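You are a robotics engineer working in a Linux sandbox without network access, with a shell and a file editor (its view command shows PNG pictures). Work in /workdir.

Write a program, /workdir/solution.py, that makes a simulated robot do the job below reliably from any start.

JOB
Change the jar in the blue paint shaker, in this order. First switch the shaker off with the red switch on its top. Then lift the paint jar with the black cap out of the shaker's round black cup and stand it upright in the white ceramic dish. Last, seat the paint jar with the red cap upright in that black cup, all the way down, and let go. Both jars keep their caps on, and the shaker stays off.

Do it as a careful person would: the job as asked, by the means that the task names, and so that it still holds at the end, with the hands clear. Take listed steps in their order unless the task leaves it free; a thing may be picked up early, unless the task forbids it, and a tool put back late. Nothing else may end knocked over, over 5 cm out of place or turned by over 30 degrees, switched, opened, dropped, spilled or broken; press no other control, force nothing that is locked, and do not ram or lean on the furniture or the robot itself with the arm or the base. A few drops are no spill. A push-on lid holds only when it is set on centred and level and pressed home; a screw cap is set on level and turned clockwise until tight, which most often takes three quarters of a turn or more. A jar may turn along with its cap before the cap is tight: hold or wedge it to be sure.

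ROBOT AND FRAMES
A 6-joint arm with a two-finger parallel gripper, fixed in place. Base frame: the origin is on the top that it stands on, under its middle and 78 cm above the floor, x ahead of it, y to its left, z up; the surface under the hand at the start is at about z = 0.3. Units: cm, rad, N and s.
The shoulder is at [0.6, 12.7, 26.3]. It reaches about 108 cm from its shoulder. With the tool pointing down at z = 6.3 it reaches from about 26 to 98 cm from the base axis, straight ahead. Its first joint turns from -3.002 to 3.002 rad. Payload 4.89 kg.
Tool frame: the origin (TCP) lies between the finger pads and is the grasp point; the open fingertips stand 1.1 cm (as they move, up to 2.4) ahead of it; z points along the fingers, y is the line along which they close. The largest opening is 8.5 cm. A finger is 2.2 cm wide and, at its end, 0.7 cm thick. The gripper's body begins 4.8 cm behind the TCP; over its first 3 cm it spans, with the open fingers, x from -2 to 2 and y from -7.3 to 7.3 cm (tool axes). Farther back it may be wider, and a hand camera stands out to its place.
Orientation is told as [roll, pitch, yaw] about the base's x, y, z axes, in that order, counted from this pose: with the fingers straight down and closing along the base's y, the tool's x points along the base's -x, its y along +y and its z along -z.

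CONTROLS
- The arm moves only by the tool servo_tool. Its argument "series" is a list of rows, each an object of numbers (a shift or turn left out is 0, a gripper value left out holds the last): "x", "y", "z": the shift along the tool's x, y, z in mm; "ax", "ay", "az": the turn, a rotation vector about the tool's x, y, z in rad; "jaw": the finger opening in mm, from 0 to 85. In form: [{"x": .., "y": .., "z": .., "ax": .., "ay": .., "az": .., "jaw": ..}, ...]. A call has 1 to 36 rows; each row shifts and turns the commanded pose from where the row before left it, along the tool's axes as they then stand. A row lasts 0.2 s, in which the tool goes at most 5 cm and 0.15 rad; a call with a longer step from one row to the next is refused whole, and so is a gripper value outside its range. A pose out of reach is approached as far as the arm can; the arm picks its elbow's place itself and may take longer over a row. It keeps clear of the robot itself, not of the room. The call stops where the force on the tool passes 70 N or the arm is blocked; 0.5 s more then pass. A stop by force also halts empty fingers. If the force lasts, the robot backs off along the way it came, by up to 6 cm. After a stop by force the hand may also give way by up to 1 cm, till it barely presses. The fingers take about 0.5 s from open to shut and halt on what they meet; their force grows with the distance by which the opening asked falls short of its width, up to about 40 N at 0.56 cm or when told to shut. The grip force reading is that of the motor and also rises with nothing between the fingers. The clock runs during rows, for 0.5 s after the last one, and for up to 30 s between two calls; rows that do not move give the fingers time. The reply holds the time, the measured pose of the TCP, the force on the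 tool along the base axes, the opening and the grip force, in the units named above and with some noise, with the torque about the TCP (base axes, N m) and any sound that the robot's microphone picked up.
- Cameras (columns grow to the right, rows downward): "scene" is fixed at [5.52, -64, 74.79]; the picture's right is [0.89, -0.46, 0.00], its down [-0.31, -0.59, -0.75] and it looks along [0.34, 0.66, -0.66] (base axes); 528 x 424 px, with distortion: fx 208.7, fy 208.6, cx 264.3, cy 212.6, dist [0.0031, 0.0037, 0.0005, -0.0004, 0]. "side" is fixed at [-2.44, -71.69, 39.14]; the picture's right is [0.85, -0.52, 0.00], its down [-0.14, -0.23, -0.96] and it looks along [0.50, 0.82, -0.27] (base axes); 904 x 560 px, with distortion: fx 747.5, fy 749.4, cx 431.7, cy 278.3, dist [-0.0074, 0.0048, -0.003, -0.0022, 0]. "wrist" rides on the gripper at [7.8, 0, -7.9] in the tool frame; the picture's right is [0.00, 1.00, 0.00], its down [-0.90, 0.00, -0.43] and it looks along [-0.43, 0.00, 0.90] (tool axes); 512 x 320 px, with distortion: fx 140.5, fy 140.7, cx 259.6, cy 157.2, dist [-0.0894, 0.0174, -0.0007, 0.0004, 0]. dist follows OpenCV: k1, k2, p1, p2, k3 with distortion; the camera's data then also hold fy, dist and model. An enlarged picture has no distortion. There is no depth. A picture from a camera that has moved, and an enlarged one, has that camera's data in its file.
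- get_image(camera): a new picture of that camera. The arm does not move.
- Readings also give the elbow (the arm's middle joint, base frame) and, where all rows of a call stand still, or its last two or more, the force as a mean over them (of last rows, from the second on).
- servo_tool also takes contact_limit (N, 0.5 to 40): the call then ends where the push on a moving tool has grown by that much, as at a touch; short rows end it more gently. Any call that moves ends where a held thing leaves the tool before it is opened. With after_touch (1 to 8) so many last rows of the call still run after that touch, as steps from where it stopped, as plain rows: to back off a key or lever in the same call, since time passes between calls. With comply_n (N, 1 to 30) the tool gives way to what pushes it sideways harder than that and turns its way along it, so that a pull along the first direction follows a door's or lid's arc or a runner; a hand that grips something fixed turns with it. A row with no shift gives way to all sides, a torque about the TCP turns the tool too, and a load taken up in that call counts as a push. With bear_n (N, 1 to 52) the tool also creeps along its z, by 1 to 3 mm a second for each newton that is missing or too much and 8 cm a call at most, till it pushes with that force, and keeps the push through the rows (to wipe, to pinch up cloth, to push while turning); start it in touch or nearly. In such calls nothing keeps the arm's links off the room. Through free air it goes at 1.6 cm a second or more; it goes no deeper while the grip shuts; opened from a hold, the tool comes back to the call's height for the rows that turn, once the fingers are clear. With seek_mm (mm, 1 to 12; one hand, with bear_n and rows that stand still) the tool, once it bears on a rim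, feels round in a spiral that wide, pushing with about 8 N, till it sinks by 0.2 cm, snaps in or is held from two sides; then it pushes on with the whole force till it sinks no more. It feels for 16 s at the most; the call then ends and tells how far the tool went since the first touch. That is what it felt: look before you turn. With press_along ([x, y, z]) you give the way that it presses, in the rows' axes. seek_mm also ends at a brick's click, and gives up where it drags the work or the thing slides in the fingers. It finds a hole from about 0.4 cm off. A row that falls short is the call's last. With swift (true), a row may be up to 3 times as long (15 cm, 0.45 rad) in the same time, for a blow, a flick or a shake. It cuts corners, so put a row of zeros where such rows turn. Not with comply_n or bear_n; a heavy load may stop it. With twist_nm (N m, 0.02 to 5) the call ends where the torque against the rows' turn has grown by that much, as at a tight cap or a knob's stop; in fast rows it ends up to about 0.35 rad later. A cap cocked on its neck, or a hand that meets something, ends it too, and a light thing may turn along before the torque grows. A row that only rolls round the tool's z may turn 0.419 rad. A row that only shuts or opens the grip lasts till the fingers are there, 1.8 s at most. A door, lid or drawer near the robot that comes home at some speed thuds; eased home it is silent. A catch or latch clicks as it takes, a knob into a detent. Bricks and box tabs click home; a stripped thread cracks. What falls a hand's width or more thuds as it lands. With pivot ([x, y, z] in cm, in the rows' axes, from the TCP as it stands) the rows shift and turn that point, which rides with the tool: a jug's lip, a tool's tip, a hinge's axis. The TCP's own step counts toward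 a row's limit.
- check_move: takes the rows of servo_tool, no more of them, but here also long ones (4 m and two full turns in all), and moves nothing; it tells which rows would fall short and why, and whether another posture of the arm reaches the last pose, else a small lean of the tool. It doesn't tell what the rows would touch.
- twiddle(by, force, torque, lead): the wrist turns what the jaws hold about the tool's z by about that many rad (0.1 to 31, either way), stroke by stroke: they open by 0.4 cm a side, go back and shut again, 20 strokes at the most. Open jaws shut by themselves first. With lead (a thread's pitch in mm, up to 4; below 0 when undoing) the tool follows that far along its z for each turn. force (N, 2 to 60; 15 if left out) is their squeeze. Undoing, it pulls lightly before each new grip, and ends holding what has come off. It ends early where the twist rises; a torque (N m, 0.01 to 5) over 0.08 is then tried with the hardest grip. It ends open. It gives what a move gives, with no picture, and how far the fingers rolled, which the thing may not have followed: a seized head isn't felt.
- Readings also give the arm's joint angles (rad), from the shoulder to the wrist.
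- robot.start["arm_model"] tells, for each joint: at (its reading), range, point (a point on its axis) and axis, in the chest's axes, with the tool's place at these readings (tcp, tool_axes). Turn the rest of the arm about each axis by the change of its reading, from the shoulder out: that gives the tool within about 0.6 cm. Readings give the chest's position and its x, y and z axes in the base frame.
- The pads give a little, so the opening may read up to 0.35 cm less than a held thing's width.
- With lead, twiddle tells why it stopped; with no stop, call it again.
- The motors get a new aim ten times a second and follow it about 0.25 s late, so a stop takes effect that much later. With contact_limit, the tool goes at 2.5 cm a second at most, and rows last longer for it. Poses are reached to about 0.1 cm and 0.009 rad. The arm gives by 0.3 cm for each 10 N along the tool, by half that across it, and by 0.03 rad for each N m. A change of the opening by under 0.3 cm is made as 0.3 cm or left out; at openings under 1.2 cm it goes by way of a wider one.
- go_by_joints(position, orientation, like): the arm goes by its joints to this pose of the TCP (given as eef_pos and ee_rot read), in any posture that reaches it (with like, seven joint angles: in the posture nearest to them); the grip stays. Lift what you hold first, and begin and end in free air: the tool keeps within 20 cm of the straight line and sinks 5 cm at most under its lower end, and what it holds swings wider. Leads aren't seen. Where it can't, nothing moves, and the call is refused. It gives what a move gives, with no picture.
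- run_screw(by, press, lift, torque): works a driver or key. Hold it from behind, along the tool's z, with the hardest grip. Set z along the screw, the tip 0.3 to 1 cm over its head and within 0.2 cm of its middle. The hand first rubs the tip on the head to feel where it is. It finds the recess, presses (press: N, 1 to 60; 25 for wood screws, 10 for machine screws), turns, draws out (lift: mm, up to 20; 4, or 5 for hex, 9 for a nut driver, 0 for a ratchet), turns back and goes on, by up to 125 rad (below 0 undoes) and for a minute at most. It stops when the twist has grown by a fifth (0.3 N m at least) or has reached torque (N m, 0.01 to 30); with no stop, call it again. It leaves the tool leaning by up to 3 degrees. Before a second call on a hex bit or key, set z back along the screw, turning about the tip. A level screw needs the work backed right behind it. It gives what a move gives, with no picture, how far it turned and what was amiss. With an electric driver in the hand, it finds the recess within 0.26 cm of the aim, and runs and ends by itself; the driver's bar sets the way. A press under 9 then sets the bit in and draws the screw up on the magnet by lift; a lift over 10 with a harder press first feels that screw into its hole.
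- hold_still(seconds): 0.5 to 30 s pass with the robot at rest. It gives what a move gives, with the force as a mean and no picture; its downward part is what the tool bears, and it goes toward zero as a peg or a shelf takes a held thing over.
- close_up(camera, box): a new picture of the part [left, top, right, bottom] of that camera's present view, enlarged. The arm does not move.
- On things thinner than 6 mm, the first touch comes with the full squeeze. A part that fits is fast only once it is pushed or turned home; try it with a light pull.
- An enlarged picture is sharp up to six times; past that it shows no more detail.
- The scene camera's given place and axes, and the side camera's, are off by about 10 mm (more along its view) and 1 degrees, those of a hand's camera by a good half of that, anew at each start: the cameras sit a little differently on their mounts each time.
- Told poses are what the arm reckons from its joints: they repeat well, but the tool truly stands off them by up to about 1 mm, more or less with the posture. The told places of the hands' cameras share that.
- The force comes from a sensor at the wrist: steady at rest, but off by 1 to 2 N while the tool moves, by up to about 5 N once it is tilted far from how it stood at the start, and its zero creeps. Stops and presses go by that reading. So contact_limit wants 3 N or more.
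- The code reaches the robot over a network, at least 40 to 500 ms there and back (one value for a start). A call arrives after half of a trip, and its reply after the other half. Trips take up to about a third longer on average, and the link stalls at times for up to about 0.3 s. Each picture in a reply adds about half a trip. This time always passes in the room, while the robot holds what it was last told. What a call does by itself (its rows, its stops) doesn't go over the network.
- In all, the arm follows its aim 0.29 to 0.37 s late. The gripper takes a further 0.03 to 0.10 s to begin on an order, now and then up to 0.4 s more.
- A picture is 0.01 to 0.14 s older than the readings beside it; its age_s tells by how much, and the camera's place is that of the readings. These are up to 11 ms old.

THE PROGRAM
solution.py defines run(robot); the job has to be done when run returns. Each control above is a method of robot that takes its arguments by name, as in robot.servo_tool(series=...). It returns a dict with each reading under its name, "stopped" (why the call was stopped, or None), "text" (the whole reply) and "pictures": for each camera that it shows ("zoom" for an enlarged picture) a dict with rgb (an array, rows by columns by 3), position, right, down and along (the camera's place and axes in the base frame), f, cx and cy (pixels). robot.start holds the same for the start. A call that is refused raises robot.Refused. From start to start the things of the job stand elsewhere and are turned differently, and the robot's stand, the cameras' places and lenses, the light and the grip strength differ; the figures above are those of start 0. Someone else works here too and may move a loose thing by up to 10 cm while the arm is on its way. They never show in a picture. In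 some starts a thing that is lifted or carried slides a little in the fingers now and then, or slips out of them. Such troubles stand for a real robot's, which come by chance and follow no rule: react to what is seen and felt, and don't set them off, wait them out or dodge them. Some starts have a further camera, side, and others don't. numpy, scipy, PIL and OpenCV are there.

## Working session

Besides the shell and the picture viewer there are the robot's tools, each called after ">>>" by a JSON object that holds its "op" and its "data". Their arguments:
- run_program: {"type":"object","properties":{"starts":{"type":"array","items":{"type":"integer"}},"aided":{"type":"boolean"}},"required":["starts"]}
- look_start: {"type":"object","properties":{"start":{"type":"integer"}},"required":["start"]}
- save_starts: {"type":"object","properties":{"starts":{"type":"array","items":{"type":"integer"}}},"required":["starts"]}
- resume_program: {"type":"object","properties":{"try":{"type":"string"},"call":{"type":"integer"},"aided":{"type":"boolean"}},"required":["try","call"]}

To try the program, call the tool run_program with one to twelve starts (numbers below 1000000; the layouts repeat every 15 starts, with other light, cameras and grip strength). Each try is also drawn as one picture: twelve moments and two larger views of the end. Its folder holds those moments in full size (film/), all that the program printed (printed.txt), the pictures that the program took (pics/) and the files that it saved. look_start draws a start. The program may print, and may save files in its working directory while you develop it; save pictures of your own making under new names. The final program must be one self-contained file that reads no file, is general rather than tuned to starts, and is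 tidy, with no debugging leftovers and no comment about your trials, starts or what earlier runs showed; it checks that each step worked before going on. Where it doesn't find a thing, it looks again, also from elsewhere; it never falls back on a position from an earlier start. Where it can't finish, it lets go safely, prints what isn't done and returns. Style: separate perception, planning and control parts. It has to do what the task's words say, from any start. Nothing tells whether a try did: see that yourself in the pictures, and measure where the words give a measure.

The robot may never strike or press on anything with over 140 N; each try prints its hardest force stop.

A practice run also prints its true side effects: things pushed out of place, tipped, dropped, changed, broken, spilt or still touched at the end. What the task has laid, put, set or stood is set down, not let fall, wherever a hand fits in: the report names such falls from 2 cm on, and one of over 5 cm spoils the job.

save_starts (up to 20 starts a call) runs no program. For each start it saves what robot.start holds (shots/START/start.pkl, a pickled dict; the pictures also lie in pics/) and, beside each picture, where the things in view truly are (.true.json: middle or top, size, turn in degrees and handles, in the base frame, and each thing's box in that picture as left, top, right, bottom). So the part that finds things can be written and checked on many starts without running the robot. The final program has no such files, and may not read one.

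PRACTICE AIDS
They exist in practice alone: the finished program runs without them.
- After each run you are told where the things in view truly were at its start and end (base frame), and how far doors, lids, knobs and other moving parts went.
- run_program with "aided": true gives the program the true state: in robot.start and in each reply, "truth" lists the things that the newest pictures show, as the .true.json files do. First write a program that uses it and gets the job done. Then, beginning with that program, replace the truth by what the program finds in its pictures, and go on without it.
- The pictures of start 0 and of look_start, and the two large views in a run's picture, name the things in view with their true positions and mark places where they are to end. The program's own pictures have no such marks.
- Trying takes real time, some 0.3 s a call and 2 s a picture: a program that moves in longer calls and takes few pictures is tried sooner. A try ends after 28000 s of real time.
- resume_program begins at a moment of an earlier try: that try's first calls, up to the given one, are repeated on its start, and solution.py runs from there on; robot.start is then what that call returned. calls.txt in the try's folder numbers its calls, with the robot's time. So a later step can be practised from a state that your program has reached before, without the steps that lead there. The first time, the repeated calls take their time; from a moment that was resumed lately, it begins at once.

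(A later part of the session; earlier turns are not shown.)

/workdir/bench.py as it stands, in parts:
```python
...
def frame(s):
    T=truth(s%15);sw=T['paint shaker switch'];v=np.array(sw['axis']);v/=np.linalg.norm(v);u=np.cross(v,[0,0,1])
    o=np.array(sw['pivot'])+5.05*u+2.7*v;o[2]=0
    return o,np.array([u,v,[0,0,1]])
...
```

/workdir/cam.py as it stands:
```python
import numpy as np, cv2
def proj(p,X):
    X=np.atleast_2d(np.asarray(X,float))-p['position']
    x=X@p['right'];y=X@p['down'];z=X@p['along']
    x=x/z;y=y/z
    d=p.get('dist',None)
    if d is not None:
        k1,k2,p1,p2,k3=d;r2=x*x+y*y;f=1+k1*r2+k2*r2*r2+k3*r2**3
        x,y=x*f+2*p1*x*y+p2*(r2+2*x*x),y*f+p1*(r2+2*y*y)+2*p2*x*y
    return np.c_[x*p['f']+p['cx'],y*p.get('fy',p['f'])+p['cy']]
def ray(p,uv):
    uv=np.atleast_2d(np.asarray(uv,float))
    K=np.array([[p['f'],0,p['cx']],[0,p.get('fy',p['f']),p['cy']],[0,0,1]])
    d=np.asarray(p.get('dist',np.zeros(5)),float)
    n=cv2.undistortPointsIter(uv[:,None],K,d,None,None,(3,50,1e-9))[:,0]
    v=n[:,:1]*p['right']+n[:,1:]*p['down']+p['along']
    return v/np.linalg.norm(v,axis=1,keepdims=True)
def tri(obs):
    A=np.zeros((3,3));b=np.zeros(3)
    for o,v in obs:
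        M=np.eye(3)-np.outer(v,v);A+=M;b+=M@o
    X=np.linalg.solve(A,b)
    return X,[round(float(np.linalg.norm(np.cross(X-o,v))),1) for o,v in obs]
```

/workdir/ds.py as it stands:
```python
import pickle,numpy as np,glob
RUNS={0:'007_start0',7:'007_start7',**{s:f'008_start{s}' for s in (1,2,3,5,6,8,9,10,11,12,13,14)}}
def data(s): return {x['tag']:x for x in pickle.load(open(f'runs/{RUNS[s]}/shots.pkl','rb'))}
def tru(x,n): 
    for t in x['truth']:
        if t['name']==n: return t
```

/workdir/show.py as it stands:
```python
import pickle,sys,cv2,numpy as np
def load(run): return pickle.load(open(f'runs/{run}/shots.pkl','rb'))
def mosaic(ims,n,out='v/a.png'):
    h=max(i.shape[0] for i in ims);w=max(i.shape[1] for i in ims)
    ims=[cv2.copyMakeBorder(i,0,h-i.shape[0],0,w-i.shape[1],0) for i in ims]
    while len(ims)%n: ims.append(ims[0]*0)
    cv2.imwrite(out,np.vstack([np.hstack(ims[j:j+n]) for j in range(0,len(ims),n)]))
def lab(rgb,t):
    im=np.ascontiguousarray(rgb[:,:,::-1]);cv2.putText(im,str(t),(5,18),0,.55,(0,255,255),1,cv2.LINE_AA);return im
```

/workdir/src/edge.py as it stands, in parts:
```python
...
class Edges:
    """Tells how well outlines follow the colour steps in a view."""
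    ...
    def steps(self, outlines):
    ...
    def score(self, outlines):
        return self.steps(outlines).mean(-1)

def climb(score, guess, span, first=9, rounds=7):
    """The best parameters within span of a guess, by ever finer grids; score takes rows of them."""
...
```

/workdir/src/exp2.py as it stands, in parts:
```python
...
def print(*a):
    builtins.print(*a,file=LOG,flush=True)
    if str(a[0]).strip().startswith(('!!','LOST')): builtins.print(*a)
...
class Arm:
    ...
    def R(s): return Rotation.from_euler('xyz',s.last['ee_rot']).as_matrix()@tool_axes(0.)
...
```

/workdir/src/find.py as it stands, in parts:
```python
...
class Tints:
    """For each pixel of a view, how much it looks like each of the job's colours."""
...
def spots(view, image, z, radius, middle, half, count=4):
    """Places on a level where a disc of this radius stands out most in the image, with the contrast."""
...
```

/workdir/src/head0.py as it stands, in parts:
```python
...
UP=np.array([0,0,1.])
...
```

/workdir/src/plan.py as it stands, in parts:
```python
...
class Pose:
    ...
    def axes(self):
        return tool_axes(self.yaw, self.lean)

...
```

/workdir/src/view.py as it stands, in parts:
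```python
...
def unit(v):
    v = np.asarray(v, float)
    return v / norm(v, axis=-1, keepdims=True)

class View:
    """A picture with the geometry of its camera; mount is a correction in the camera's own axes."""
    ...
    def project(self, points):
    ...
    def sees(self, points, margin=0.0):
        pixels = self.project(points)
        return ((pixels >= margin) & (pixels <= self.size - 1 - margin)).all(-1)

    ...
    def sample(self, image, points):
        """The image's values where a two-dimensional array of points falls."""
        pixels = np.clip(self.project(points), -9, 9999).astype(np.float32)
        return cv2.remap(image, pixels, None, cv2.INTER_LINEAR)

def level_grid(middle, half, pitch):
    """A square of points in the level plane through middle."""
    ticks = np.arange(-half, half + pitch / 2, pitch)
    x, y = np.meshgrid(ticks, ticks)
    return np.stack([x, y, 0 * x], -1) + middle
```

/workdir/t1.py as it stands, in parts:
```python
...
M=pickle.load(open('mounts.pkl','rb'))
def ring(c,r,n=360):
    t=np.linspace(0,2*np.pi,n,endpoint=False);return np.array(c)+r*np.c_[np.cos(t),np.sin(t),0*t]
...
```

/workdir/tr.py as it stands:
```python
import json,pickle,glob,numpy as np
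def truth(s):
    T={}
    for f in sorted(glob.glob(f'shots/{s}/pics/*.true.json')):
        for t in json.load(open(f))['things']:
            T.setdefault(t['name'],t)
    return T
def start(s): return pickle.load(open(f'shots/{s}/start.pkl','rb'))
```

View /workdir/v/a.png

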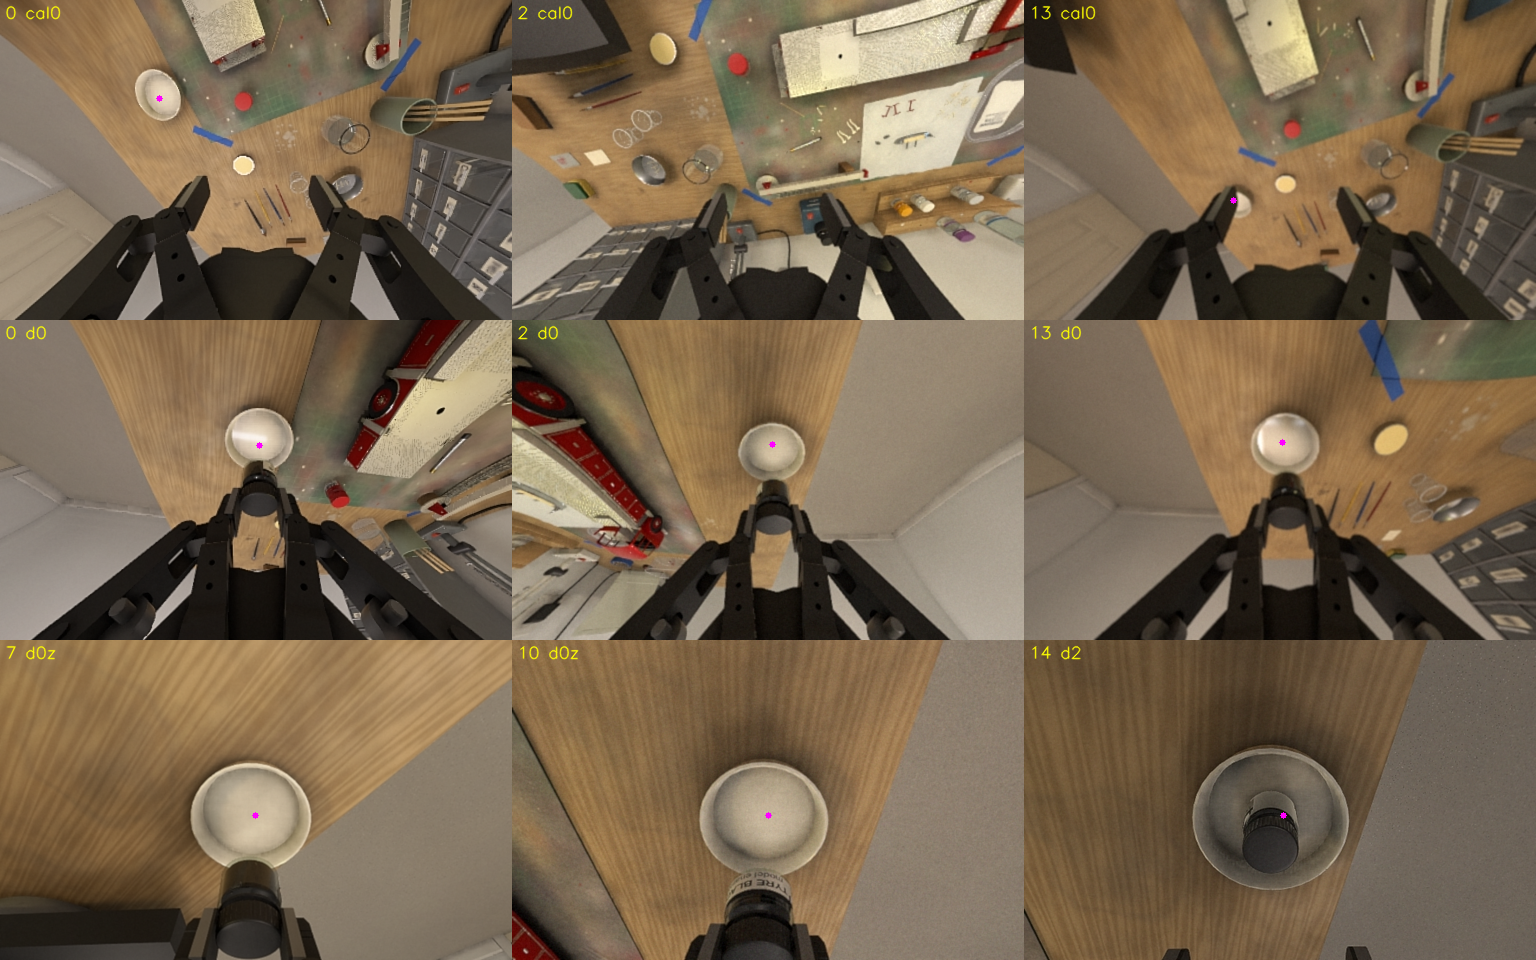

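```bash
cd /workdir; cat >> src/find.py <<'EOF'

def rings(view, z, radius, middle, half, count=4, weight=None):
    """Places on a level where edges best follow a circle of this radius, with how well they do."""
    grid = level_grid(np.r_[middle[:2], z], half, radius / 12)
    plan = np.log(cv2.GaussianBlur(view.sample(view.rgb, grid).astype(np.float32), (0, 0), 1.0) + 12)
    slope = np.gradient(plan, axis=1) + 1j * np.gradient(plan, axis=0)
    field = (slope ** 2).sum(-1) / ((abs(slope) ** 2).sum(-1) + 0.05 ** 2) * view.sees(grid, 3)
    spoke = level_grid(0, 14, 1) @ [1, 1j, 0]
    band = np.clip(1.5 - abs(abs(spoke) - 12), 0, 1)
    kernel = np.exp(2j * np.angle(spoke)) * band / band.sum()
    fit = sum(cv2.filter2D(part(field).astype(np.float32), -1, part(kernel).astype(np.float32))
              for part in (np.real, np.imag))
    peaks = (fit == maximum_filter(fit, 13)) & (fit > 0.1)
    order = np.argsort(-fit[peaks])[:count]
    return list(zip(fit[peaks][order], grid[peaks][order]))
EOF
cat > t5.py <<'EOF'
from t1 import *
from find import *
from bench import frame
from tr import start,truth
np.set_printoptions(precision=1,suppress=True,linewidth=170)
def rank(L,c,tol):
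    for i,(sc,p) in enumerate(L):
        if norm(p[:2]-c[:2])<tol: return f'{i}:{sc:.2f}/{max([a for j,(a,_) in enumerate(L) if j!=i]+[0]):.2f}'
    return f'--{L[0][0] if L else 0:.2f}--   '
for s in RUNS:
    st=start(s);o,R=frame(s);T=truth(s);out=[];c=np.array(T['thinner dish']['centre']);D=data(s)
    for cam in('wrist','scene','side'):
        v=View(st['pictures'][cam]);out.append(rank(rings(v,2.5,5,np.zeros(3),90,6),c,7))
    out.append('|')
    for tag in('cal0','cal1','cal2','d0','d0z','d2'):
        v=View(D[tag]['pic'],M[s]);out.append(rank(rings(v,2.5,5,np.zeros(3),90,6),c,2))
    print(s,*out)
EOF
time python t5.py
```

```text
0 0:0.87/0.58 0:0.93/0.56 0:0.91/0.51 | 0:0.90/0.55 --0.48--    0:0.42/0.40 0:0.60/0.59 0:0.59/0.55 0:0.68/0.39
7 --0.60--    0:0.92/0.68 0:0.90/0.53 | 0:0.88/0.64 --0.60--    --0.43--    0:0.64/0.58 0:0.66/0.55 0:0.69/0.32
1 0:0.52/0.41 0:0.93/0.57 0:0.88/0.57 | 0:0.89/0.53 --0.45--    --0.53--    0:0.75/0.71 0:0.76/0.47 0:0.73/0.27
2 0:0.88/0.65 0:0.90/0.60 0:0.90/0.65 | --0.66--    --0.50--    0:0.89/0.56 0:0.75/0.57 0:0.76/0.45 0:0.66/0.27
3 0:0.82/0.60 0:0.90/0.60 0:0.91/0.58 | 1:0.49/0.59 0:0.82/0.46 0:0.84/0.52 0:0.73/0.62 0:0.71/0.45 0:0.73/0.29
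5 --0.76--    0:0.92/0.59 0:0.85/0.63 | 0:0.88/0.57 3:0.35/0.50 --0.54--    0:0.64/0.53 0:0.64/0.50 0:0.75/0.31
6 0:0.63/0.59 0:0.92/0.55 0:0.86/0.66 | 0:0.89/0.70 --0.45--    --0.60--    0:0.66/0.48 0:0.64/0.38 0:0.70/0.34
8 0:0.87/0.56 0:0.91/0.67 0:0.90/0.59 | 0:0.91/0.59 --0.48--    --0.55--    0:0.78/0.70 0:0.79/0.43 0:0.71/0.27
9 0:0.85/0.64 0:0.90/0.57 0:0.91/0.60 | 0:0.75/0.56 3:0.39/0.50 --0.57--    0:0.80/0.67 0:0.80/0.48 0:0.77/0.23
10 0:0.87/0.69 0:0.86/0.62 0:0.89/0.65 | --0.68--    --0.49--    0:0.88/0.44 0:0.69/0.64 0:0.71/0.46 0:0.69/0.26
11 0:0.85/0.56 0:0.90/0.65 0:0.91/0.58 | 0:0.91/0.52 --0.45--    --0.50--    0:0.77/0.56 0:0.79/0.46 0:0.74/0.33
12 0:0.72/0.63 0:0.92/0.63 0:0.89/0.63 | 0:0.89/0.59 --0.49--    --0.57--    0:0.69/0.55 0:0.73/0.46 0:0.67/0.26
13 0:0.83/0.82 0:0.90/0.52 0:0.88/0.62 | --0.55--    0:0.80/0.61 0:0.84/0.53 0:0.72/0.56 0:0.71/0.46 0:0.79/0.27
14 0:0.79/0.56 0:0.86/0.56 0:0.84/0.51 | --0.65--    --0.52--    0:0.89/0.44 0:0.58/0.50 0:0.60/0.43 0:0.62/0.22
real	0m12.527s
user	0m11.048s
sys	0m1.564s
```

```bash
cd /workdir; cat > src/shk.py <<'EOF'
from find import *
BOX = np.array([[-7.1, -5.0, 0.0], [3.9, 5.0, 4.8]])
ROCKER = np.array([-5.05, -2.7, 5.3])
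CUP_RIM, CUP_RADIUS = 7.6, 2.35

def placed(points, rows):
    """Points of a thing's own frame in the base frame, once for each row of (x, y, yaw)."""
    flat = (points[:, 0] + 1j * points[:, 1]) * np.exp(1j * rows[:, 2:3]) + rows[:, :1] + 1j * rows[:, 1:2]
    return np.stack([flat.real, flat.imag, np.broadcast_to(points[:, 2], flat.shape)], -1)

def lattice(low, high, counts):
    return np.stack(np.meshgrid(*map(np.linspace, low, high, counts)), -1).reshape(-1, 3)

def silhouette(view, points, count=80):
    """Points spread evenly along the outline of a convex body, given points of its surface."""
    pixels = view.project(points)
    hull = cv2.convexHull(pixels.astype(np.float32), returnPoints=False)[:, 0]
    hull = np.r_[hull, hull[0]]
    run = np.r_[0, np.cumsum(norm(np.diff(pixels[hull], axis=0), axis=1))]
    return np.array([np.interp(np.linspace(0, run[-1], count, endpoint=False), run, c) for c in points[hull].T]).T

def fit_shaker(view, guess, span=5.0):
    """The shaker's frame (x, y, yaw) in a close-up, and how well its colours are where they should be."""
    tints = Tints(view)
    top = lattice((-6.2, -4.2, 4.7), (3.0, 4.2, 4.7), (7, 7, 1))
    top = top[(norm(top[:, :2], axis=1) > 2.9) & (norm(top - ROCKER, axis=1) > 1.6)]
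    parts = [(tints.teal, top), (tints.red, ROCKER + lattice((-0.6, -0.4, 0), (0.6, 0.4, 0), (3, 2, 1))),
             (tints.black, ring(1.9, count=10) + 6.5 * UP)]
    share = lambda rows: np.array([view.sample(tint, placed(points, rows)).mean(1) for tint, points in parts])
    rows = lattice((-span, -span, 0), (span, span, 2 * np.pi), (int(4 * span) + 1,) * 2 + (49,)) + [*guess[:2], 0]
    values = np.concatenate([[2, 1, 1] @ share(part) for part in np.array_split(rows, len(rows) // 9000 + 1)])
    best = rows[np.argmax(values)]
    ball = np.vstack([ring(0.7 * np.cos(a), count=16) + 0.7 * np.sin(a) * UP for a in np.linspace(-1.5, 1.5, 9)])
    body = (lattice(BOX[0] + 0.7, BOX[1] - 0.7, (2, 2, 2))[:, None] + ball).reshape(-1, 3)
    rocker = ROCKER + lattice((-1.0, -0.62, -0.5), (1.0, 0.62, 0.1), (2, 2, 2))
    for blur, reach in ((3.0, 0.9), (1.3, 0.25)):
        edges, frame = Edges(view, blur), Frame(best, best[2])
        outlines = [frame.from_base(silhouette(view, frame.to_base(points), n)) for points, n in ((body, 80), (rocker, 20))]
        best, _ = climb(lambda r: sum(edges.steps(placed(o, r)).sum(1) for o in outlines), best, reach * np.array([1, 1, 0.16]), rounds=4)
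    return best, share(best[None])[:, 0]

class Frame:
    def __init__(s,origin,yaw):
        s.origin=np.array([origin[0],origin[1],0.]);s.yaw=yaw;s.axes=Rotation.from_euler('z',yaw).as_matrix()
    def to_base(s,p): return s.origin+np.asarray(p,float)@s.axes.T
    def from_base(s,p): return (p-s.origin)@s.axes
EOF
cat > t7.py <<'EOF'
from t1 import *
from shk import *
from bench import frame
np.set_printoptions(precision=1,suppress=True,linewidth=200,sign=' ')
for s in RUNS:
    D=data(s);o,R=frame(s);out=[];t=time.time()
    for tag in('s_w','s_s','sh1','end2'):
        v=View(D[tag]['pic'],M[s] if tag[1]!='_' else np.zeros(6))
        c=spots(v,Tints(v).teal,4,5.5,o,15,1)[0][1]
        b,q=fit_shaker(v,c)
        e=R[:2,:2]@(b[:2]-o[:2]);out.append('%s %5.2f %5.2f %5.1f° %s'%(tag,*e,np.degrees((b[2]-np.arctan2(R[0,1],R[0,0])+np.pi)%(2*np.pi)-np.pi),q))
    print('%2d'%s,*out,round(time.time()-t,1))
EOF
python t7.py
```

```text
 0 s_w -0.63  1.53   1.8° [ 0.8  0.9  1. ] s_s -2.47 -1.00   0.6° [ 0.8  1.   1. ] sh1 -0.13 -0.18  -0.5° [ 0.9  1.   1. ] end2 -0.11 -0.10   0.5° [ 0.7  1.   0.6] 1.0
 7 s_w -0.33 -0.15   0.9° [ 0.8  0.9  1. ] s_s  0.12 -1.04  -0.1° [ 0.9  1.   1. ] sh1  0.07  0.03   0.4° [ 0.9  1.   1. ] end2 -0.00  0.13   1.7° [ 0.8  1.   0.7] 1.1
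 1 s_w -0.81  0.62   2.3° [ 0.7  1.   0.9] s_s  0.56 -0.10   0.5° [ 0.8  1.   1. ] sh1 -0.01  0.11  -0.1° [ 0.8  1.   1. ] end2 -0.02  0.06  -0.5° [ 0.7  1.   0.8] 1.0
 2 s_w  0.26  0.97   1.4° [ 0.8  0.9  1. ] s_s  7.49  0.38  -0.3° [ 0.5  0.3  1. ] sh1  0.27 -0.13   0.0° [ 0.8  1.   1. ] end2  0.30 -0.15   0.2° [ 0.7  1.   0.8] 1.0
 3 s_w  0.76  0.01   0.8° [ 0.8  0.8  1. ] s_s  1.15  1.03  -0.8° [ 0.8  1.   1. ] sh1 -0.08 -0.19  -0.6° [ 0.9  1.   1. ] end2 -0.04 -0.07   0.9° [ 0.8  1.   0.7] 1.0
 5 s_w -0.68  1.02   3.9° [ 0.7  0.8  1. ] s_s -0.41 -2.33   0.7° [ 0.9  0.9  1. ] sh1  0.01  0.07   0.4° [ 0.8  1.   1. ] end2  0.03  0.03  -0.1° [ 0.8  1.   0.7] 1.0
 6 s_w -2.24 -1.07   0.6° [ 0.8  0.9  1. ] s_s -2.71 -3.82  -1.0° [ 0.7  0.9  1. ] sh1  0.07 -0.06  -0.4° [ 0.8  1.   1. ] end2  0.03  0.04   1.0° [ 0.7  1.   0.7] 1.0
 8 s_w  0.17  0.62  -8.4° [ 0.5  0.   1. ] s_s -0.68 -0.23   0.8° [ 0.8  0.8  1. ] sh1 -0.03  0.07  -0.5° [ 0.8  1.   1. ] end2 -0.02  0.07  -0.1° [ 0.8  1.   0.6] 1.0
 9 s_w  0.45 -1.18   0.2° [ 0.8  0.9  1. ] s_s -3.59  1.00   0.6° [ 0.5  1.   1. ] sh1  0.18 -0.21  -0.3° [ 0.8  1.   1. ] end2  0.18 -0.14   0.9° [ 0.8  1.   0.7] 1.0
10 s_w  0.40  0.30   0.9° [ 0.9  0.9  1. ] s_s  1.94 -1.53  -0.6° [ 0.9  0.9  1. ] sh1  0.06  0.08  -0.5° [ 0.8  1.   1. ] end2  0.06  0.08  -0.5° [ 0.8  1.   0.7] 1.1
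11 s_w  0.30  0.53  -0.0° [ 0.9  0.9  1. ] s_s  4.76  1.67  -1.2° [ 0.8  1.   1. ] sh1 -0.05 -0.05  -0.4° [ 0.9  1.   1. ] end2 -0.08  0.06   1.0° [ 0.8  1.   0.7] 1.0
12 s_w -1.43  0.12   0.5° [ 0.8  0.9  1. ] s_s -4.95 -2.18  -0.4° [ 0.5  1.   1. ] sh1 -0.04  0.06  -0.3° [ 0.8  1.   1. ] end2 -0.09  0.01  -0.5° [ 0.7  1.   0.7] 1.0
13 s_w  0.76 -0.09   1.1° [ 0.8  0.8  1. ] s_s  2.47 -1.56  -0.9° [ 0.8  0.7  1. ] sh1 -0.03 -0.17  -0.1° [ 0.8  1.   1. ] end2  0.01 -0.12   0.6° [ 0.8  1.   0.7] 1.0
14 s_w  1.09  0.69   0.2° [ 0.9  1.   1. ] s_s  3.53 -0.85  -0.8° [ 0.8  0.9  1. ] sh1  0.08  0.00   0.2° [ 0.9  1.   1. ] end2  0.11  0.06   0.9° [ 0.8  1.   0.8] 1.0
```

```bash
cd /workdir; cat > t8.py <<'EOF'
from t1 import *
from shk import *
np.set_printoptions(precision=2,suppress=True,linewidth=170)
U=ring(1)
for n,tags in(('red paint jar',('r1','calz0','calz1','calz2','calz3')),('black paint jar',('sh2','bj0','bj1'))):
    R=[]
    for s in RUNS:
        D=data(s);c=np.array(tru(D[tags[0]],n)['centre']);E=[Edges(View(D[t]['pic'],M[s]),1.) for t in tags]
        b,sc=climb(lambda p:sum(e.score(p[:,None,:3]+p[:,None,3:]*U) for e in E),[*(c+2.4*UP),1.62],[.3,.3,.3,.08],7)
        R.append([*(b[:3]-c),b[3],sc/len(E)])
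    R=np.array(R);print(n,R.mean(0),R.std(0))
R=[]
for s in RUNS:
    D=data(s);c=np.array(tru(D['bj0'],'shaker well')['top']);V=[View(D[t]['pic'],M[s]) for t in('sh2','bj0','rj5','bj3','end2')];E=[Edges(v,1.,.06) for v in V]
    arcs=[ring(1,a-1.9,a+1.9) for a in [np.arctan2(*(v.place-c)[1::-1]) for v in V]]
    b,sc=climb(lambda p:sum(e.score(p[:,None,:3]+p[:,None,3:]*a) for e,a in zip(E,arcs)),[*(c+2*UP),2.35],[.3,.3,.3,.1],7)
    R.append([*(b[:3]-c),b[3],sc/len(E)])
R=np.array(R);print('cup',np.median(R,0),R.std(0))
ims=[]
for s in (0,2,6,10,13,14):
    x=data(s)['rj5'];ims.append(lab((255*(x['pic']['rgb']/255.)**.6).astype(np.uint8)[:,100:412],s))
    x=data(s)['bj3'];ims.append(lab((255*(x['pic']['rgb']/255.)**.6).astype(np.uint8)[:,100:412],s))
mosaic(ims,4)
EOF
python t8.py
```

```text
red paint jar [ 0.03 -0.03  2.51  1.61  0.73] [0.1  0.1  0.05 0.01 0.13]
black paint jar [-0.   -0.04  2.52  1.61  0.77] [0.12 0.07 0.06 0.01 0.01]
cup [ 0.02 -0.09  2.1   2.32  0.81] [0.16 0.22 0.2  0.06 0.02]
```

View /workdir/v/a.png

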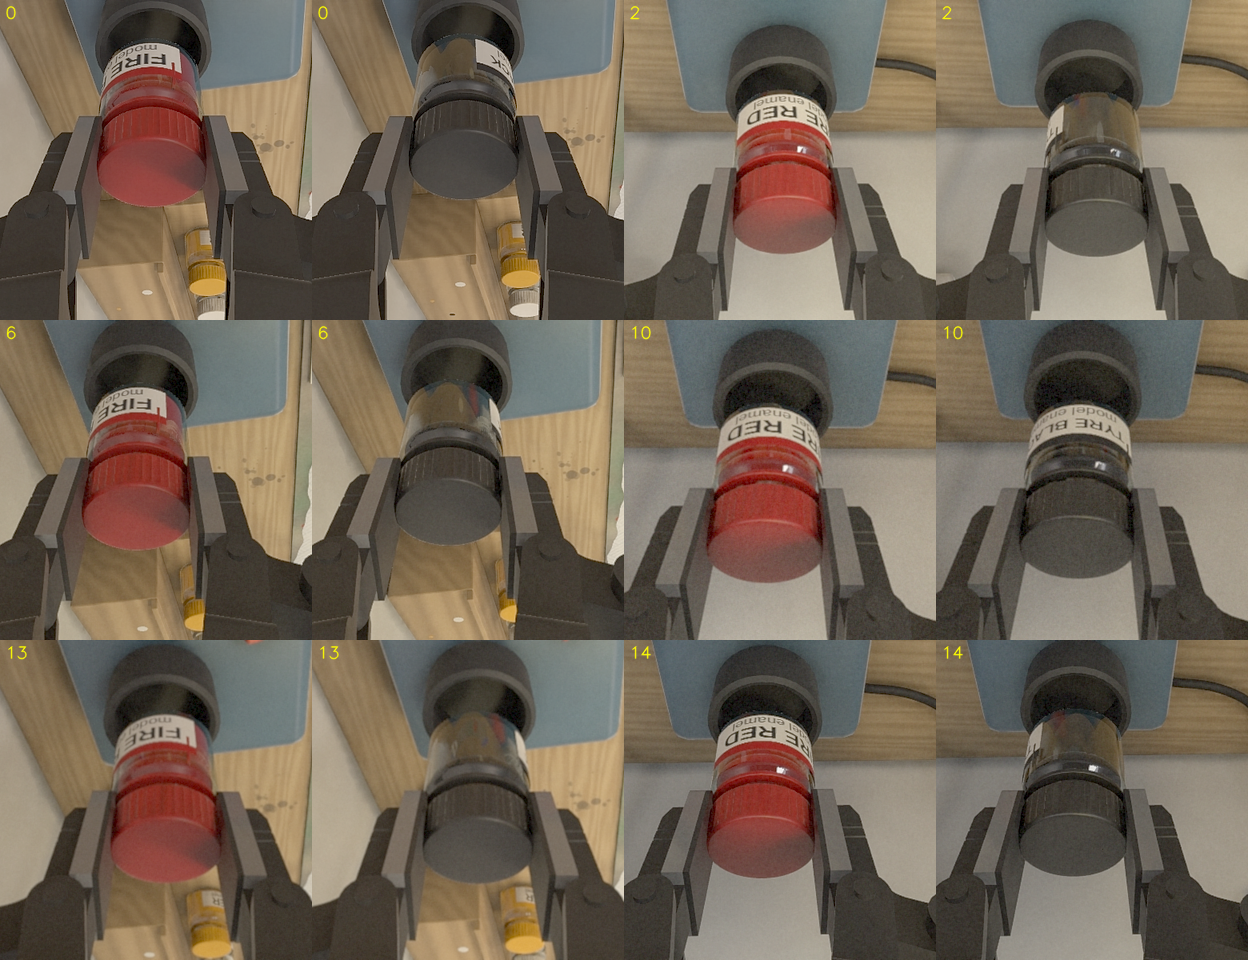

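```bash
cd /workdir; cat > t9.py <<'EOF'
from t1 import *
from shk import *
import matplotlib;matplotlib.use('Agg');import matplotlib.pyplot as plt
fig,ax=plt.subplots(2,3,figsize=(15,7));ax=ax.ravel()
Z=np.linspace(-5.2,.4,281)
for k,(tag,n) in enumerate((('r1','red paint jar'),('rj5','red paint jar'),('bj3','black paint jar'),('bj4','black paint jar'))):
    P=[]
    for s in RUNS:
        x=data(s)[tag];v=View(x['pic'],M[s]);E=Edges(v,1.,.2);c=np.array(tru(x,n)['centre'])+2.51*UP
        b,_=climb(lambda p:E.score(np.c_[p,0*p[:,0]+c[2]][:,None]+ring(1.61)),c[:2],[.4,.4]);c[:2]=b
        a=np.arctan2(*(v.place-c)[1::-1]);P.append(E.score(c+Z[:,None,None]*UP+ring(1.7,a-.8,a+.8,30)))
        ax[k].plot(Z,P[-1],lw=.4)
    ax[k].plot(Z,np.mean(P,0),'k');ax[k].set_title(tag);ax[k].grid()
Z=np.linspace(4.4,9,231)
for k,tag in((4,'bj3'),(5,'sh2')):
    P=[]
    for s in RUNS:
        x=data(s)[tag];v=View(x['pic'],M[s]);E=Edges(v,1.,.2);c=np.array(tru(x,'shaker well')['top']);c[2]=0
        j=np.array(tru(x,'black paint jar')['centre'])+2.51*UP
        b,_=climb(lambda p:E.score(np.c_[p,0*p[:,0]+j[2]][:,None]+ring(1.61)),j[:2],[.4,.4]);c[:2]+=b-j[:2]
        a=np.arctan2(*(v.place-c)[1::-1]);P.append(E.score(c+Z[:,None,None]*UP+ring(2.33,a-.8,a+.8,30)))
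        ax[k].plot(Z,P[-1],lw=.4)
    ax[k].plot(Z,np.mean(P,0),'k');ax[k].set_title('cup '+tag);ax[k].grid()
plt.tight_layout();plt.savefig('v/a.png',dpi=90)
EOF
python t9.py
```

```text
Traceback (most recent call last):
  File "/workdir/t9.py", line 3, in <module>
    import matplotlib;matplotlib.use('Agg');import matplotlib.pyplot as plt
    ^^^^^^^^^^^^^^^^^
ModuleNotFoundError: No module named 'matplotlib'
```

View /workdir/v/a.png

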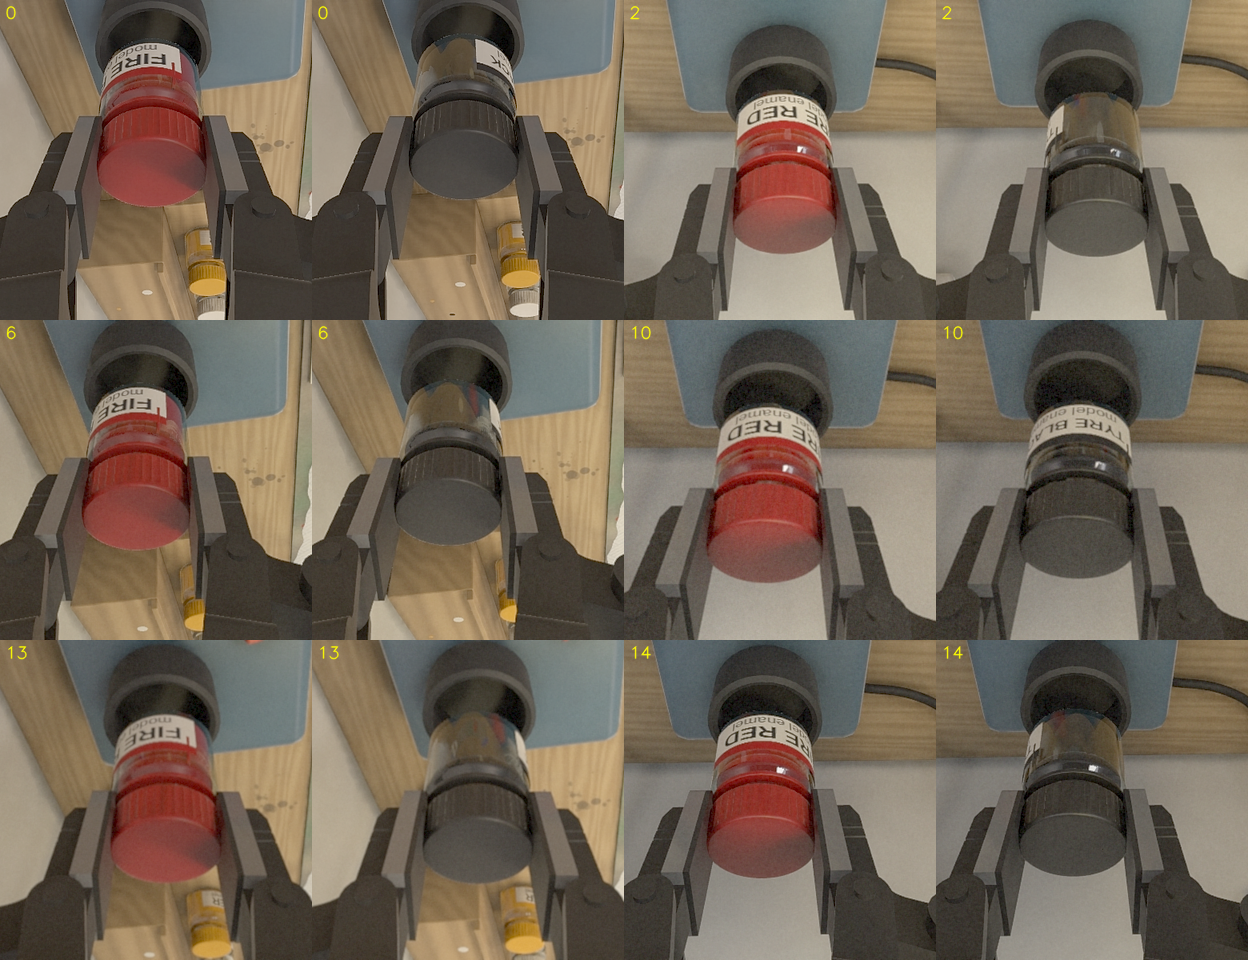

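```bash
cd /workdir; cat > t9.py <<'EOF'
from t1 import *
from shk import *
from scipy.signal import find_peaks
def rep(tag,Z,P):
    P=np.array(P);m=P.mean(0);out=[]
    for i in find_peaks(m,prominence=.05)[0]:
        lo=max(i-10,0);z=Z[lo+P[:,lo:i+11].argmax(1)];out.append('%.2f±%.2f(%.2f)'%(np.median(z),z.std(),P[:,lo:i+11].max(1).mean()))
    print(tag,*out)
Z=np.linspace(-5.6,.4,301)
for k,(tag,n) in enumerate((('r1','red paint jar'),('rj5','red paint jar'),('rj3','red paint jar'),('bj3','black paint jar'),('bj4','black paint jar'))):
    P=[]
    for s in RUNS:
        x=data(s)[tag];v=View(x['pic'],M[s]);E=Edges(v,1.,.2);c=np.array(tru(x,n)['centre'])+2.51*UP
        b,_=climb(lambda p:E.score(np.c_[p,0*p[:,0]+c[2]][:,None]+ring(1.61)),c[:2],[.4,.4]);c[:2]=b
        a=np.arctan2(*(v.place-c)[1::-1]);P.append(E.score(c+Z[:,None,None]*UP+ring(1.7,a-.8,a+.8,30)))
    rep(tag,Z,P)
Z=np.linspace(4.4,9,231)
for k,tag in((4,'bj3'),(5,'sh2'),(5,'end1')):
    P=[]
    for s in RUNS:
        if s==9:continue
        x=data(s)[tag];v=View(x['pic'],M[s]);E=Edges(v,1.,.2);c=np.array(tru(x,'shaker well')['top']);c[2]=0
        j=np.array(tru(x,'black paint jar' if tag!='end1' else 'red paint jar')['centre'])+2.51*UP
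        b,_=climb(lambda p:E.score(np.c_[p,0*p[:,0]+j[2]][:,None]+ring(1.61)),j[:2],[.4,.4]);c[:2]+=b-j[:2]
        a=np.arctan2(*(v.place-c)[1::-1]);P.append(E.score(c+Z[:,None,None]*UP+ring(2.33,a-.8,a+.8,30)))
    rep('cup '+tag,Z,P)
EOF
python t9.py
```

```text
r1 -4.80±0.08(0.50) -4.36±0.04(0.70) -3.40±0.13(0.52) -2.94±0.03(0.82) -2.84±0.08(0.72) -2.12±0.04(0.60) -1.35±0.09(0.53) -1.14±0.12(0.57) -1.07±0.09(0.57) 0.14±0.01(0.65)
rj5 -4.39±0.11(0.88) -2.92±0.09(0.83) -2.80±0.08(0.70) -2.10±0.14(0.59) -1.37±0.06(0.76) -1.08±0.08(0.78) 0.06±0.06(0.55)
rj3 -4.36±0.11(0.65) -2.93±0.08(0.82) -2.65±0.12(0.65) -2.09±0.08(0.58) -1.39±0.06(0.75) -1.09±0.05(0.80) 0.12±0.07(0.53)
bj3 -4.52±0.12(0.70) -4.25±0.10(0.70) -2.88±0.13(0.52) -2.12±0.11(0.60) -1.34±0.07(0.76) -1.06±0.05(0.79) 0.08±0.03(0.52) 0.08±0.03(0.52)
bj4 -4.44±0.09(0.48) -4.25±0.05(0.67) -2.94±0.08(0.53) -2.20±0.08(0.63) -1.16±0.07(0.75) -1.14±0.06(0.78) 0.10±0.04(0.71)
cup bj3 5.42±0.17(0.27) 7.78±0.11(0.60) 8.40±0.11(0.65)
cup sh2 5.36±0.09(0.73) 7.76±0.07(0.67) 8.34±0.11(0.69)
cup end1 5.36±0.09(0.67) 7.72±0.08(0.65) 8.38±0.12(0.68)
```

```bash
cd /workdir; cat > src/jar.py <<'EOF'
from shk import *
CAP_RADIUS, JAR_HEIGHT = 1.61, 4.7
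def facing(view, point):
    """Axes at a point: level and toward the camera, across that, and up."""
    toward = unit((view.place - point) * [1, 1, 0])
    return np.c_[toward, np.cross(UP, toward), UP]

def fit_held_jar(view, guess, hinge, W=(1,1,1)):
    """The middle of a gripped jar's cap top, the jar's axis, and the fit; it can tip about the hinge only."""
    axes = np.c_[np.cross(hinge, UP), hinge, UP]
    turn = facing(view, guess).T @ axes
    outlines = [ring(CAP_RADIUS, count=48)] + [(ring(r, -1.2, 1.2, 20) - drop * UP) @ turn for r, drop in ((1.65, 1.15), (1.73, 2.95), (1.73, 4.42))]

    def score(edges, rows):
        tipped = Rotation.from_rotvec(rows[:, 3:] * [0, 1, 0]).as_matrix()
        return sum(edges.steps(guess + (o @ tipped.transpose(0, 2, 1) + rows[:, None, :3]) @ axes.T).sum(1) for o in outlines) / 108

    best = np.zeros(4)
    for blur, span in ((2.5, [0.8, 0.3, 0.8, 0.4]), (1.0, [0.2, 0.1, 0.2, 0.08])):
        edges = Edges(view, blur, 0.2)
        best, fit = climb(lambda rows: score(edges, rows), best, span, rounds=5)
    return guess + axes @ best[:3], Rotation.from_rotvec(best[3] * hinge).apply(UP), fit

def fit_cup(view, guess):
    axes = facing(view, guess)
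    outlines = [(ring(r, -a, a, n) + z * UP) @ axes.T for r, z, a, n in ((2.33, 7.73, 1.9, 40), (1.95, 7.7, 1.5, 30), (2.33, 5.36, 1.3, 30))]
    edges = Edges(view, 1.2, 0.2)
    best, fit = climb(lambda rows: sum(edges.steps(o + np.c_[rows, 0 * rows[:, 0]][:, None]).sum(1) for o in outlines) / 100, guess[:2], [0.7, 0.7], 29)
    return np.r_[best, CUP_RIM], fit
EOF
cat > t10.py <<'EOF'
from t1 import *
from jar import *
from bench import frame
np.set_printoptions(precision=2,suppress=True,linewidth=200,sign=' ')
for tag,n in(('rj5','red paint jar'),('bj3','black paint jar')):
  A=[]
  for s in RUNS:
    x=data(s)[tag];v=View(x['pic'],M[s]);R=Rotation.from_euler('xyz',x['read']['ee_rot']).as_matrix()@np.diag([-1,1,-1]);p=np.array(x['read']['eef_pos'])
    t=time.time();top,ax,q=fit_held_jar(v,p+R@[0,0,1.2]+.5*UP,R[:,1]);w,qc=fit_cup(v,frame(s)[0]);t=time.time()-t
    F=np.c_[np.cross(R[:,1],UP),R[:,1],UP];ej=(top-2.51*ax-tru(x,n)['centre'])@F;ec=(w-tru(x,'shaker well')['top'])@F
    A.append([*ej,*ec[:2],*(ej-ec)[:2],np.degrees(ax@F[:,0]),tru(x,n)['tilt'],q,qc,t])
  A=np.array(A);print(tag,'jar xyz, cup xy, diff xy, pitch, true tilt, q, qc');print(A);print(A.mean(0),'\n',A.std(0))
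EOF
python t10.py
```

```text
rj5 jar xyz, cup xy, diff xy, pitch, true tilt, q, qc
[[ 0.01  0.06 -0.13  1.26 -0.13 -1.25  0.19 -0.27  1.    0.71  0.56  0.61]
 [ 0.26 -0.1  -0.19  0.03 -0.06  0.23 -0.05 -0.09  1.    0.72  0.7   0.67]
 [ 0.27  0.14 -0.01  0.08  0.18  0.2  -0.04 -0.6   1.    0.7   0.55  0.63]
 [ 0.41 -0.16  0.04  0.3  -0.15  0.11 -0.   -0.54  1.    0.77  0.73  0.55]
 [ 0.11 -0.03 -0.08 -0.14 -0.01  0.25 -0.02 -0.54  1.    0.69  0.59  0.58]
 [ 0.27 -0.13 -0.09  0.07 -0.09  0.2  -0.04 -0.48  1.    0.69  0.64  0.48]
 [ 0.16 -0.12 -0.02  0.02 -0.15  0.15  0.04 -0.6   1.    0.71  0.64  0.54]
 [ 0.28  0.01 -0.18  0.03  0.11  0.25 -0.1  -0.52  1.    0.7   0.66  0.62]
 [-0.18 -0.13  0.11 -0.23 -0.16  0.05  0.03 -0.71  0.    0.69  0.7   0.62]
 [ 0.19  0.22 -0.17 -0.03  0.22  0.22 -0.   -1.21  1.    0.76  0.71  0.62]
 [ 0.21  0.08 -0.17 -0.04  0.06  0.24  0.02 -0.95  0.    0.69  0.6   0.62]
 [ 0.21  0.06  0.08  0.14  0.19  0.07 -0.13 -0.47  1.    0.72  0.53  0.59]
 [ 0.03 -0.    0.01 -0.12 -0.02  0.15  0.02 -0.65  1.    0.69  0.69  0.6 ]
 [ 0.25  0.   -0.03  0.13  0.    0.12  0.   -0.11  1.    0.78  0.71  0.59]]
[ 0.18 -0.01 -0.06  0.11 -0.    0.07 -0.01 -0.55  0.86  0.72  0.64  0.6 ] 
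 [ 0.14  0.11  0.1   0.34  0.13  0.37  0.07  0.29  0.35  0.03  0.07  0.04]
bj3 jar xyz, cup xy, diff xy, pitch, true tilt, q, qc
[[  0.06   0.12  -0.2    1.4    0.16  -1.35  -0.04  -0.83   1.     0.63   0.6    0.61]
 [  0.05  -0.09  -0.07   0.05  -0.06  -0.    -0.03   1.53   1.     0.63   0.67   0.6 ]
 [  0.18   0.05  -0.05   0.11   0.14   0.07  -0.09  -0.42   0.     0.72   0.46   0.59]
 [  0.46  -0.2   -0.04   0.3   -0.15   0.16  -0.05  -0.97   1.     0.64   0.73   0.6 ]
 [  0.05  -0.01  -0.15  -0.13  -0.02   0.18   0.01  -0.9    1.     0.71   0.56   0.61]
 [ -0.82   0.04  -0.51   0.05  -0.1   -0.87   0.14  12.41   1.     0.52   0.61   0.61]
 [ -0.03  -0.11  -0.02  -0.    -0.18  -0.03   0.06   1.82   1.     0.6    0.6    0.66]
 [ -0.63   0.03   0.4    0.02   0.09  -0.65  -0.06 -14.95   1.     0.57   0.63   0.62]
 [ -0.04  -0.04  -0.1   -0.19  -0.17   0.16   0.13  -0.78   1.     0.67   0.65   0.63]
 [  0.2    0.23  -0.15  -0.01   0.2    0.21   0.03  -0.28   1.     0.76   0.67   0.62]
 [  0.18   0.12  -0.12  -0.02   0.07   0.2    0.05  -0.9    0.     0.67   0.55   0.63]
 [  0.17   0.18   0.04   0.12   0.19   0.05  -0.01  -0.26   0.     0.73   0.43   0.62]
 [ -0.17   0.03   0.09  -0.11  -0.02  -0.06   0.05   0.52   0.     0.59   0.67   0.61]
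 [ -0.03   0.07   0.     0.12   0.02  -0.15   0.05   2.43   1.     0.63   0.64   0.59]]
[-0.03  0.03 -0.06  0.12  0.01 -0.15  0.02 -0.11  0.71  0.65  0.6   0.61] 
 [ 0.32  0.11  0.19  0.37  0.13  0.45  0.07  5.3   0.45  0.07  0.08  0.02]
```

```bash
cd /workdir; cat > t11.py <<'EOF'
from t1 import *
from jar import *
np.set_printoptions(precision=2,suppress=True,linewidth=200,sign=' ')
# with the jar put at its true place (corrected by the cup's error in the same picture), which (r,z) fit each edge?
def prep(tag,n):
    L=[]
    for s in RUNS:
        if s==0: continue
        x=data(s)[tag];v=View(x['pic'],M[s]);w0=np.array(tru(x,'shaker well')['top']);w,_=fit_cup(v,w0)
        c=np.array(tru(x,n)['centre'])+(w-w0)*[1,1,0];L.append((Edges(v,1.5,.2),c,facing(v,c)))
    return L
for tag,n in(('rj5','red paint jar'),('bj3','black paint jar')):
    L=prep(tag,n)
    for name,a0,a1,r,z in(('top',0,2*np.pi,1.6,2.6),('far',1.3,2*np.pi-1.3,1.6,2.6),('near',-1.5,1.5,1.6,2.6),('caplow',-1.2,1.2,1.65,1.4),('lab top',-1.2,1.2,1.75,-.4),('lab bot',-1.2,1.2,1.75,-1.85)):
        U=ring(1,a0,a1,40)
        b,q=climb(lambda p:sum(E.score(c+(p[:,:1,None]*U+p[:,1:,None]*UP)@F.T) for E,c,F in L)/len(L),[r,z],[.1,.25],21)
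        print(tag,name,b,round(q,2))
EOF
python t11.py
```

```text
rj5 top [ 1.58  2.57] 0.58
rj5 far [ 1.59  2.55] 0.58
rj5 near [ 1.49  2.47] 0.61
rj5 caplow [ 1.65  1.12] 0.75
rj5 lab top [ 1.73 -0.28] 0.77
rj5 lab bot [ 1.78 -1.7 ] 0.87
bj3 top [ 1.55  2.54] 0.58
bj3 far [ 1.53  2.55] 0.61
bj3 near [ 1.51  2.41] 0.56
bj3 caplow [ 1.7   1.15] 0.76
bj3 lab top [ 1.76 -0.29] 0.57
bj3 lab bot [ 1.79 -1.81] 0.75
```

```bash
cd /workdir; python - <<'EOF'
s=open('src/jar.py').read()
s=s.replace('1.61, 4.7','1.58, 4.77').replace('((1.65, 1.15), (1.73, 2.95), (1.73, 4.42))','((1.66, 1.43), (1.75, 2.86), (1.78, 4.32))')
a=s.index('    best = np.zeros(4)');b=s.index('    return guess + axes')
s=s[:a]+'''    coarse, fine = Edges(view, 2.5, 0.2), Edges(view, 1.2, 0.2)
    upright = climb(lambda rows: score(coarse, rows * [1, 1, 1, 0]), np.zeros(4), [0.6, 0.3, 1.0, 0], rounds=2)[0]
    tipped = climb(lambda rows: score(coarse, rows), np.zeros(4), [0.8, 0.3, 1.0, 0.4], rounds=3)[0]
    fits = [climb(lambda rows: score(fine, rows) - 0.15 * abs(rows[:, 3]), row, [0.25, 0.1, 0.25, 0.05], 7, 4) for row in (upright, tipped)]
    best, fit = max(fits, key=lambda f: f[1])
'''+s[b:]
open('src/jar.py','w').write(s)
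s=open('t10.py').read().replace('2.51','2.57').replace("(('rj5','red paint jar'),('bj3','black paint jar'))","(('rj5','red paint jar'),('bj3','black paint jar'),('bj4','black paint jar'),('bj5','black paint jar'),('rj3','red paint jar'))").replace("x=data(s)[tag];","x=data(s)[tag];\n    if s==0 and tag in('rj5','bj3'):continue\n    ").replace("print(A);","print(A[:,[2,5,7,9]].T);").replace("tru(x,'shaker well')['top']","tru(data(s)['rj5'],'shaker well')['top']")
open('t10.py','w').write(s)
EOF
python t10.py
```

```text
rj5 jar xyz, cup xy, diff xy, pitch, true tilt, q, qc
[[-0.17  0.03  0.04 -0.02 -0.05  0.03 -0.18  0.1  -0.17 -0.15  0.11  0.02  0.01]
 [ 0.13  0.08  0.03  0.08  0.06  0.01  0.17 -0.03  0.13  0.15 -0.05  0.07  0.01]
 [-0.37 -0.8  -0.67 -0.49 -0.21 -0.38 -1.11 -1.01  0.38 -1.48 -0.5  -0.91 -0.59]
 [ 0.74  0.7   0.79  0.69  0.71  0.72  0.71  0.7   0.77  0.7   0.71  0.7   0.78]]
[ 0.08 -0.   -0.03  0.02  0.01  0.06 -0.01 -0.62  0.85  0.72  0.65  0.51] 
 [ 0.14  0.11  0.1   0.13  0.13  0.07  0.05  0.45  0.36  0.03  0.06  0.01]
bj3 jar xyz, cup xy, diff xy, pitch, true tilt, q, qc
[[-0.1  -0.05 -0.05 -0.11  0.06 -0.04 -0.03 -0.12 -0.13 -0.08  0.03  0.09 -0.04]
 [-0.03 -0.01  0.11  0.07 -0.09 -0.04 -0.03  0.12  0.1   0.05 -0.   -0.12 -0.16]
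 [ 1.11 -0.87 -0.95  0.1   0.    1.13  0.84 -0.89  1.05  0.94 -1.24  1.51  1.99]
 [ 0.63  0.72  0.66  0.72  0.59  0.61  0.6   0.66  0.77  0.68  0.74  0.6   0.65]]
[ 0.02  0.02 -0.04  0.02  0.   -0.    0.02  0.36  0.69  0.66  0.61  0.53] 
 [ 0.14  0.11  0.07  0.12  0.13  0.09  0.06  1.03  0.46  0.06  0.08  0.02]
bj4 jar xyz, cup xy, diff xy, pitch, true tilt, q, qc
[[-0.16 -0.2  -0.03 -0.13  0.06 -0.17 -0.22 -0.22 -0.09 -0.17  0.04  0.1  -0.2  -0.14]
 [ 0.74 -0.22 -0.87  1.35  0.22  0.08 -0.2   0.08  0.33  0.78  0.84 -1.03  0.64  1.32]
 [-1.1  -0.91  1.46 -0.94  0.43 -0.47 -1.37 -1.8  -0.27 -0.68 -0.16  0.24 -1.88  0.  ]
 [ 0.68  0.64  0.69  0.66  0.66  0.68  0.67  0.68  0.69  0.71  0.64  0.69  0.65  0.64]]
[ 0.15 -0.06 -0.11 -0.14 -0.79  0.29  0.73 -0.53  0.5   0.67  0.    0.54] 
 [ 0.17  0.1   0.1   0.62  0.49  0.69  0.5   0.88  0.5   0.02  0.    0.02]
bj5 jar xyz, cup xy, diff xy, pitch, true tilt, q, qc
[[-0.14 -0.66 -0.08 -0.13 -0.12 -0.15 -0.24 -0.23 -0.03 -0.15 -0.04 -0.06 -0.12 -0.15]
 [ 0.72  0.71 -0.68  1.36  0.42  0.   -0.23  0.01  0.26  0.79  0.91 -0.76  0.59  1.4 ]
 [-1.48 -5.75 -0.11 -0.27 -1.94 -0.95 -1.27 -0.81  0.   -0.55 -1.78 -1.1  -1.85 -0.98]
 [ 0.68  0.63  0.74  0.68  0.69  0.65  0.65  0.69  0.69  0.72  0.64  0.73  0.63  0.67]]
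[ 0.25 -0.06 -0.16 -0.14 -0.79  0.39  0.72 -1.35  0.43  0.68  0.    0.52] 
 [ 0.26  0.09  0.15  0.62  0.49  0.64  0.51  1.36  0.49  0.04  0.    0.  ]
rj3 jar xyz, cup xy, diff xy, pitch, true tilt, q, qc
[[-0.09 -0.13 -0.05  0.01 -0.14 -0.06 -0.07 -0.19  0.04 -0.2  -0.15  0.07 -0.09 -0.07]
 [ 0.87  0.34  0.65 -0.01  1.01  0.48  0.8   0.68  1.15 -0.29  0.58  0.95  0.85 -0.05]
 [ 0.    0.    0.   -0.55 -0.69 -0.13  0.   -0.37 -1.02 -0.93 -0.53 -0.29 -0.58 -0.1 ]
 [ 0.67  0.66  0.67  0.75  0.65  0.67  0.68  0.68  0.66  0.72  0.67  0.67  0.67  0.74]]
[ 0.09 -0.   -0.08 -0.49 -0.87  0.57  0.87 -0.37  0.86  0.68  0.    0.52] 
 [ 0.09  0.1   0.08  0.47  0.25  0.42  0.28  0.34  0.35  0.03  0.    0.02]
```

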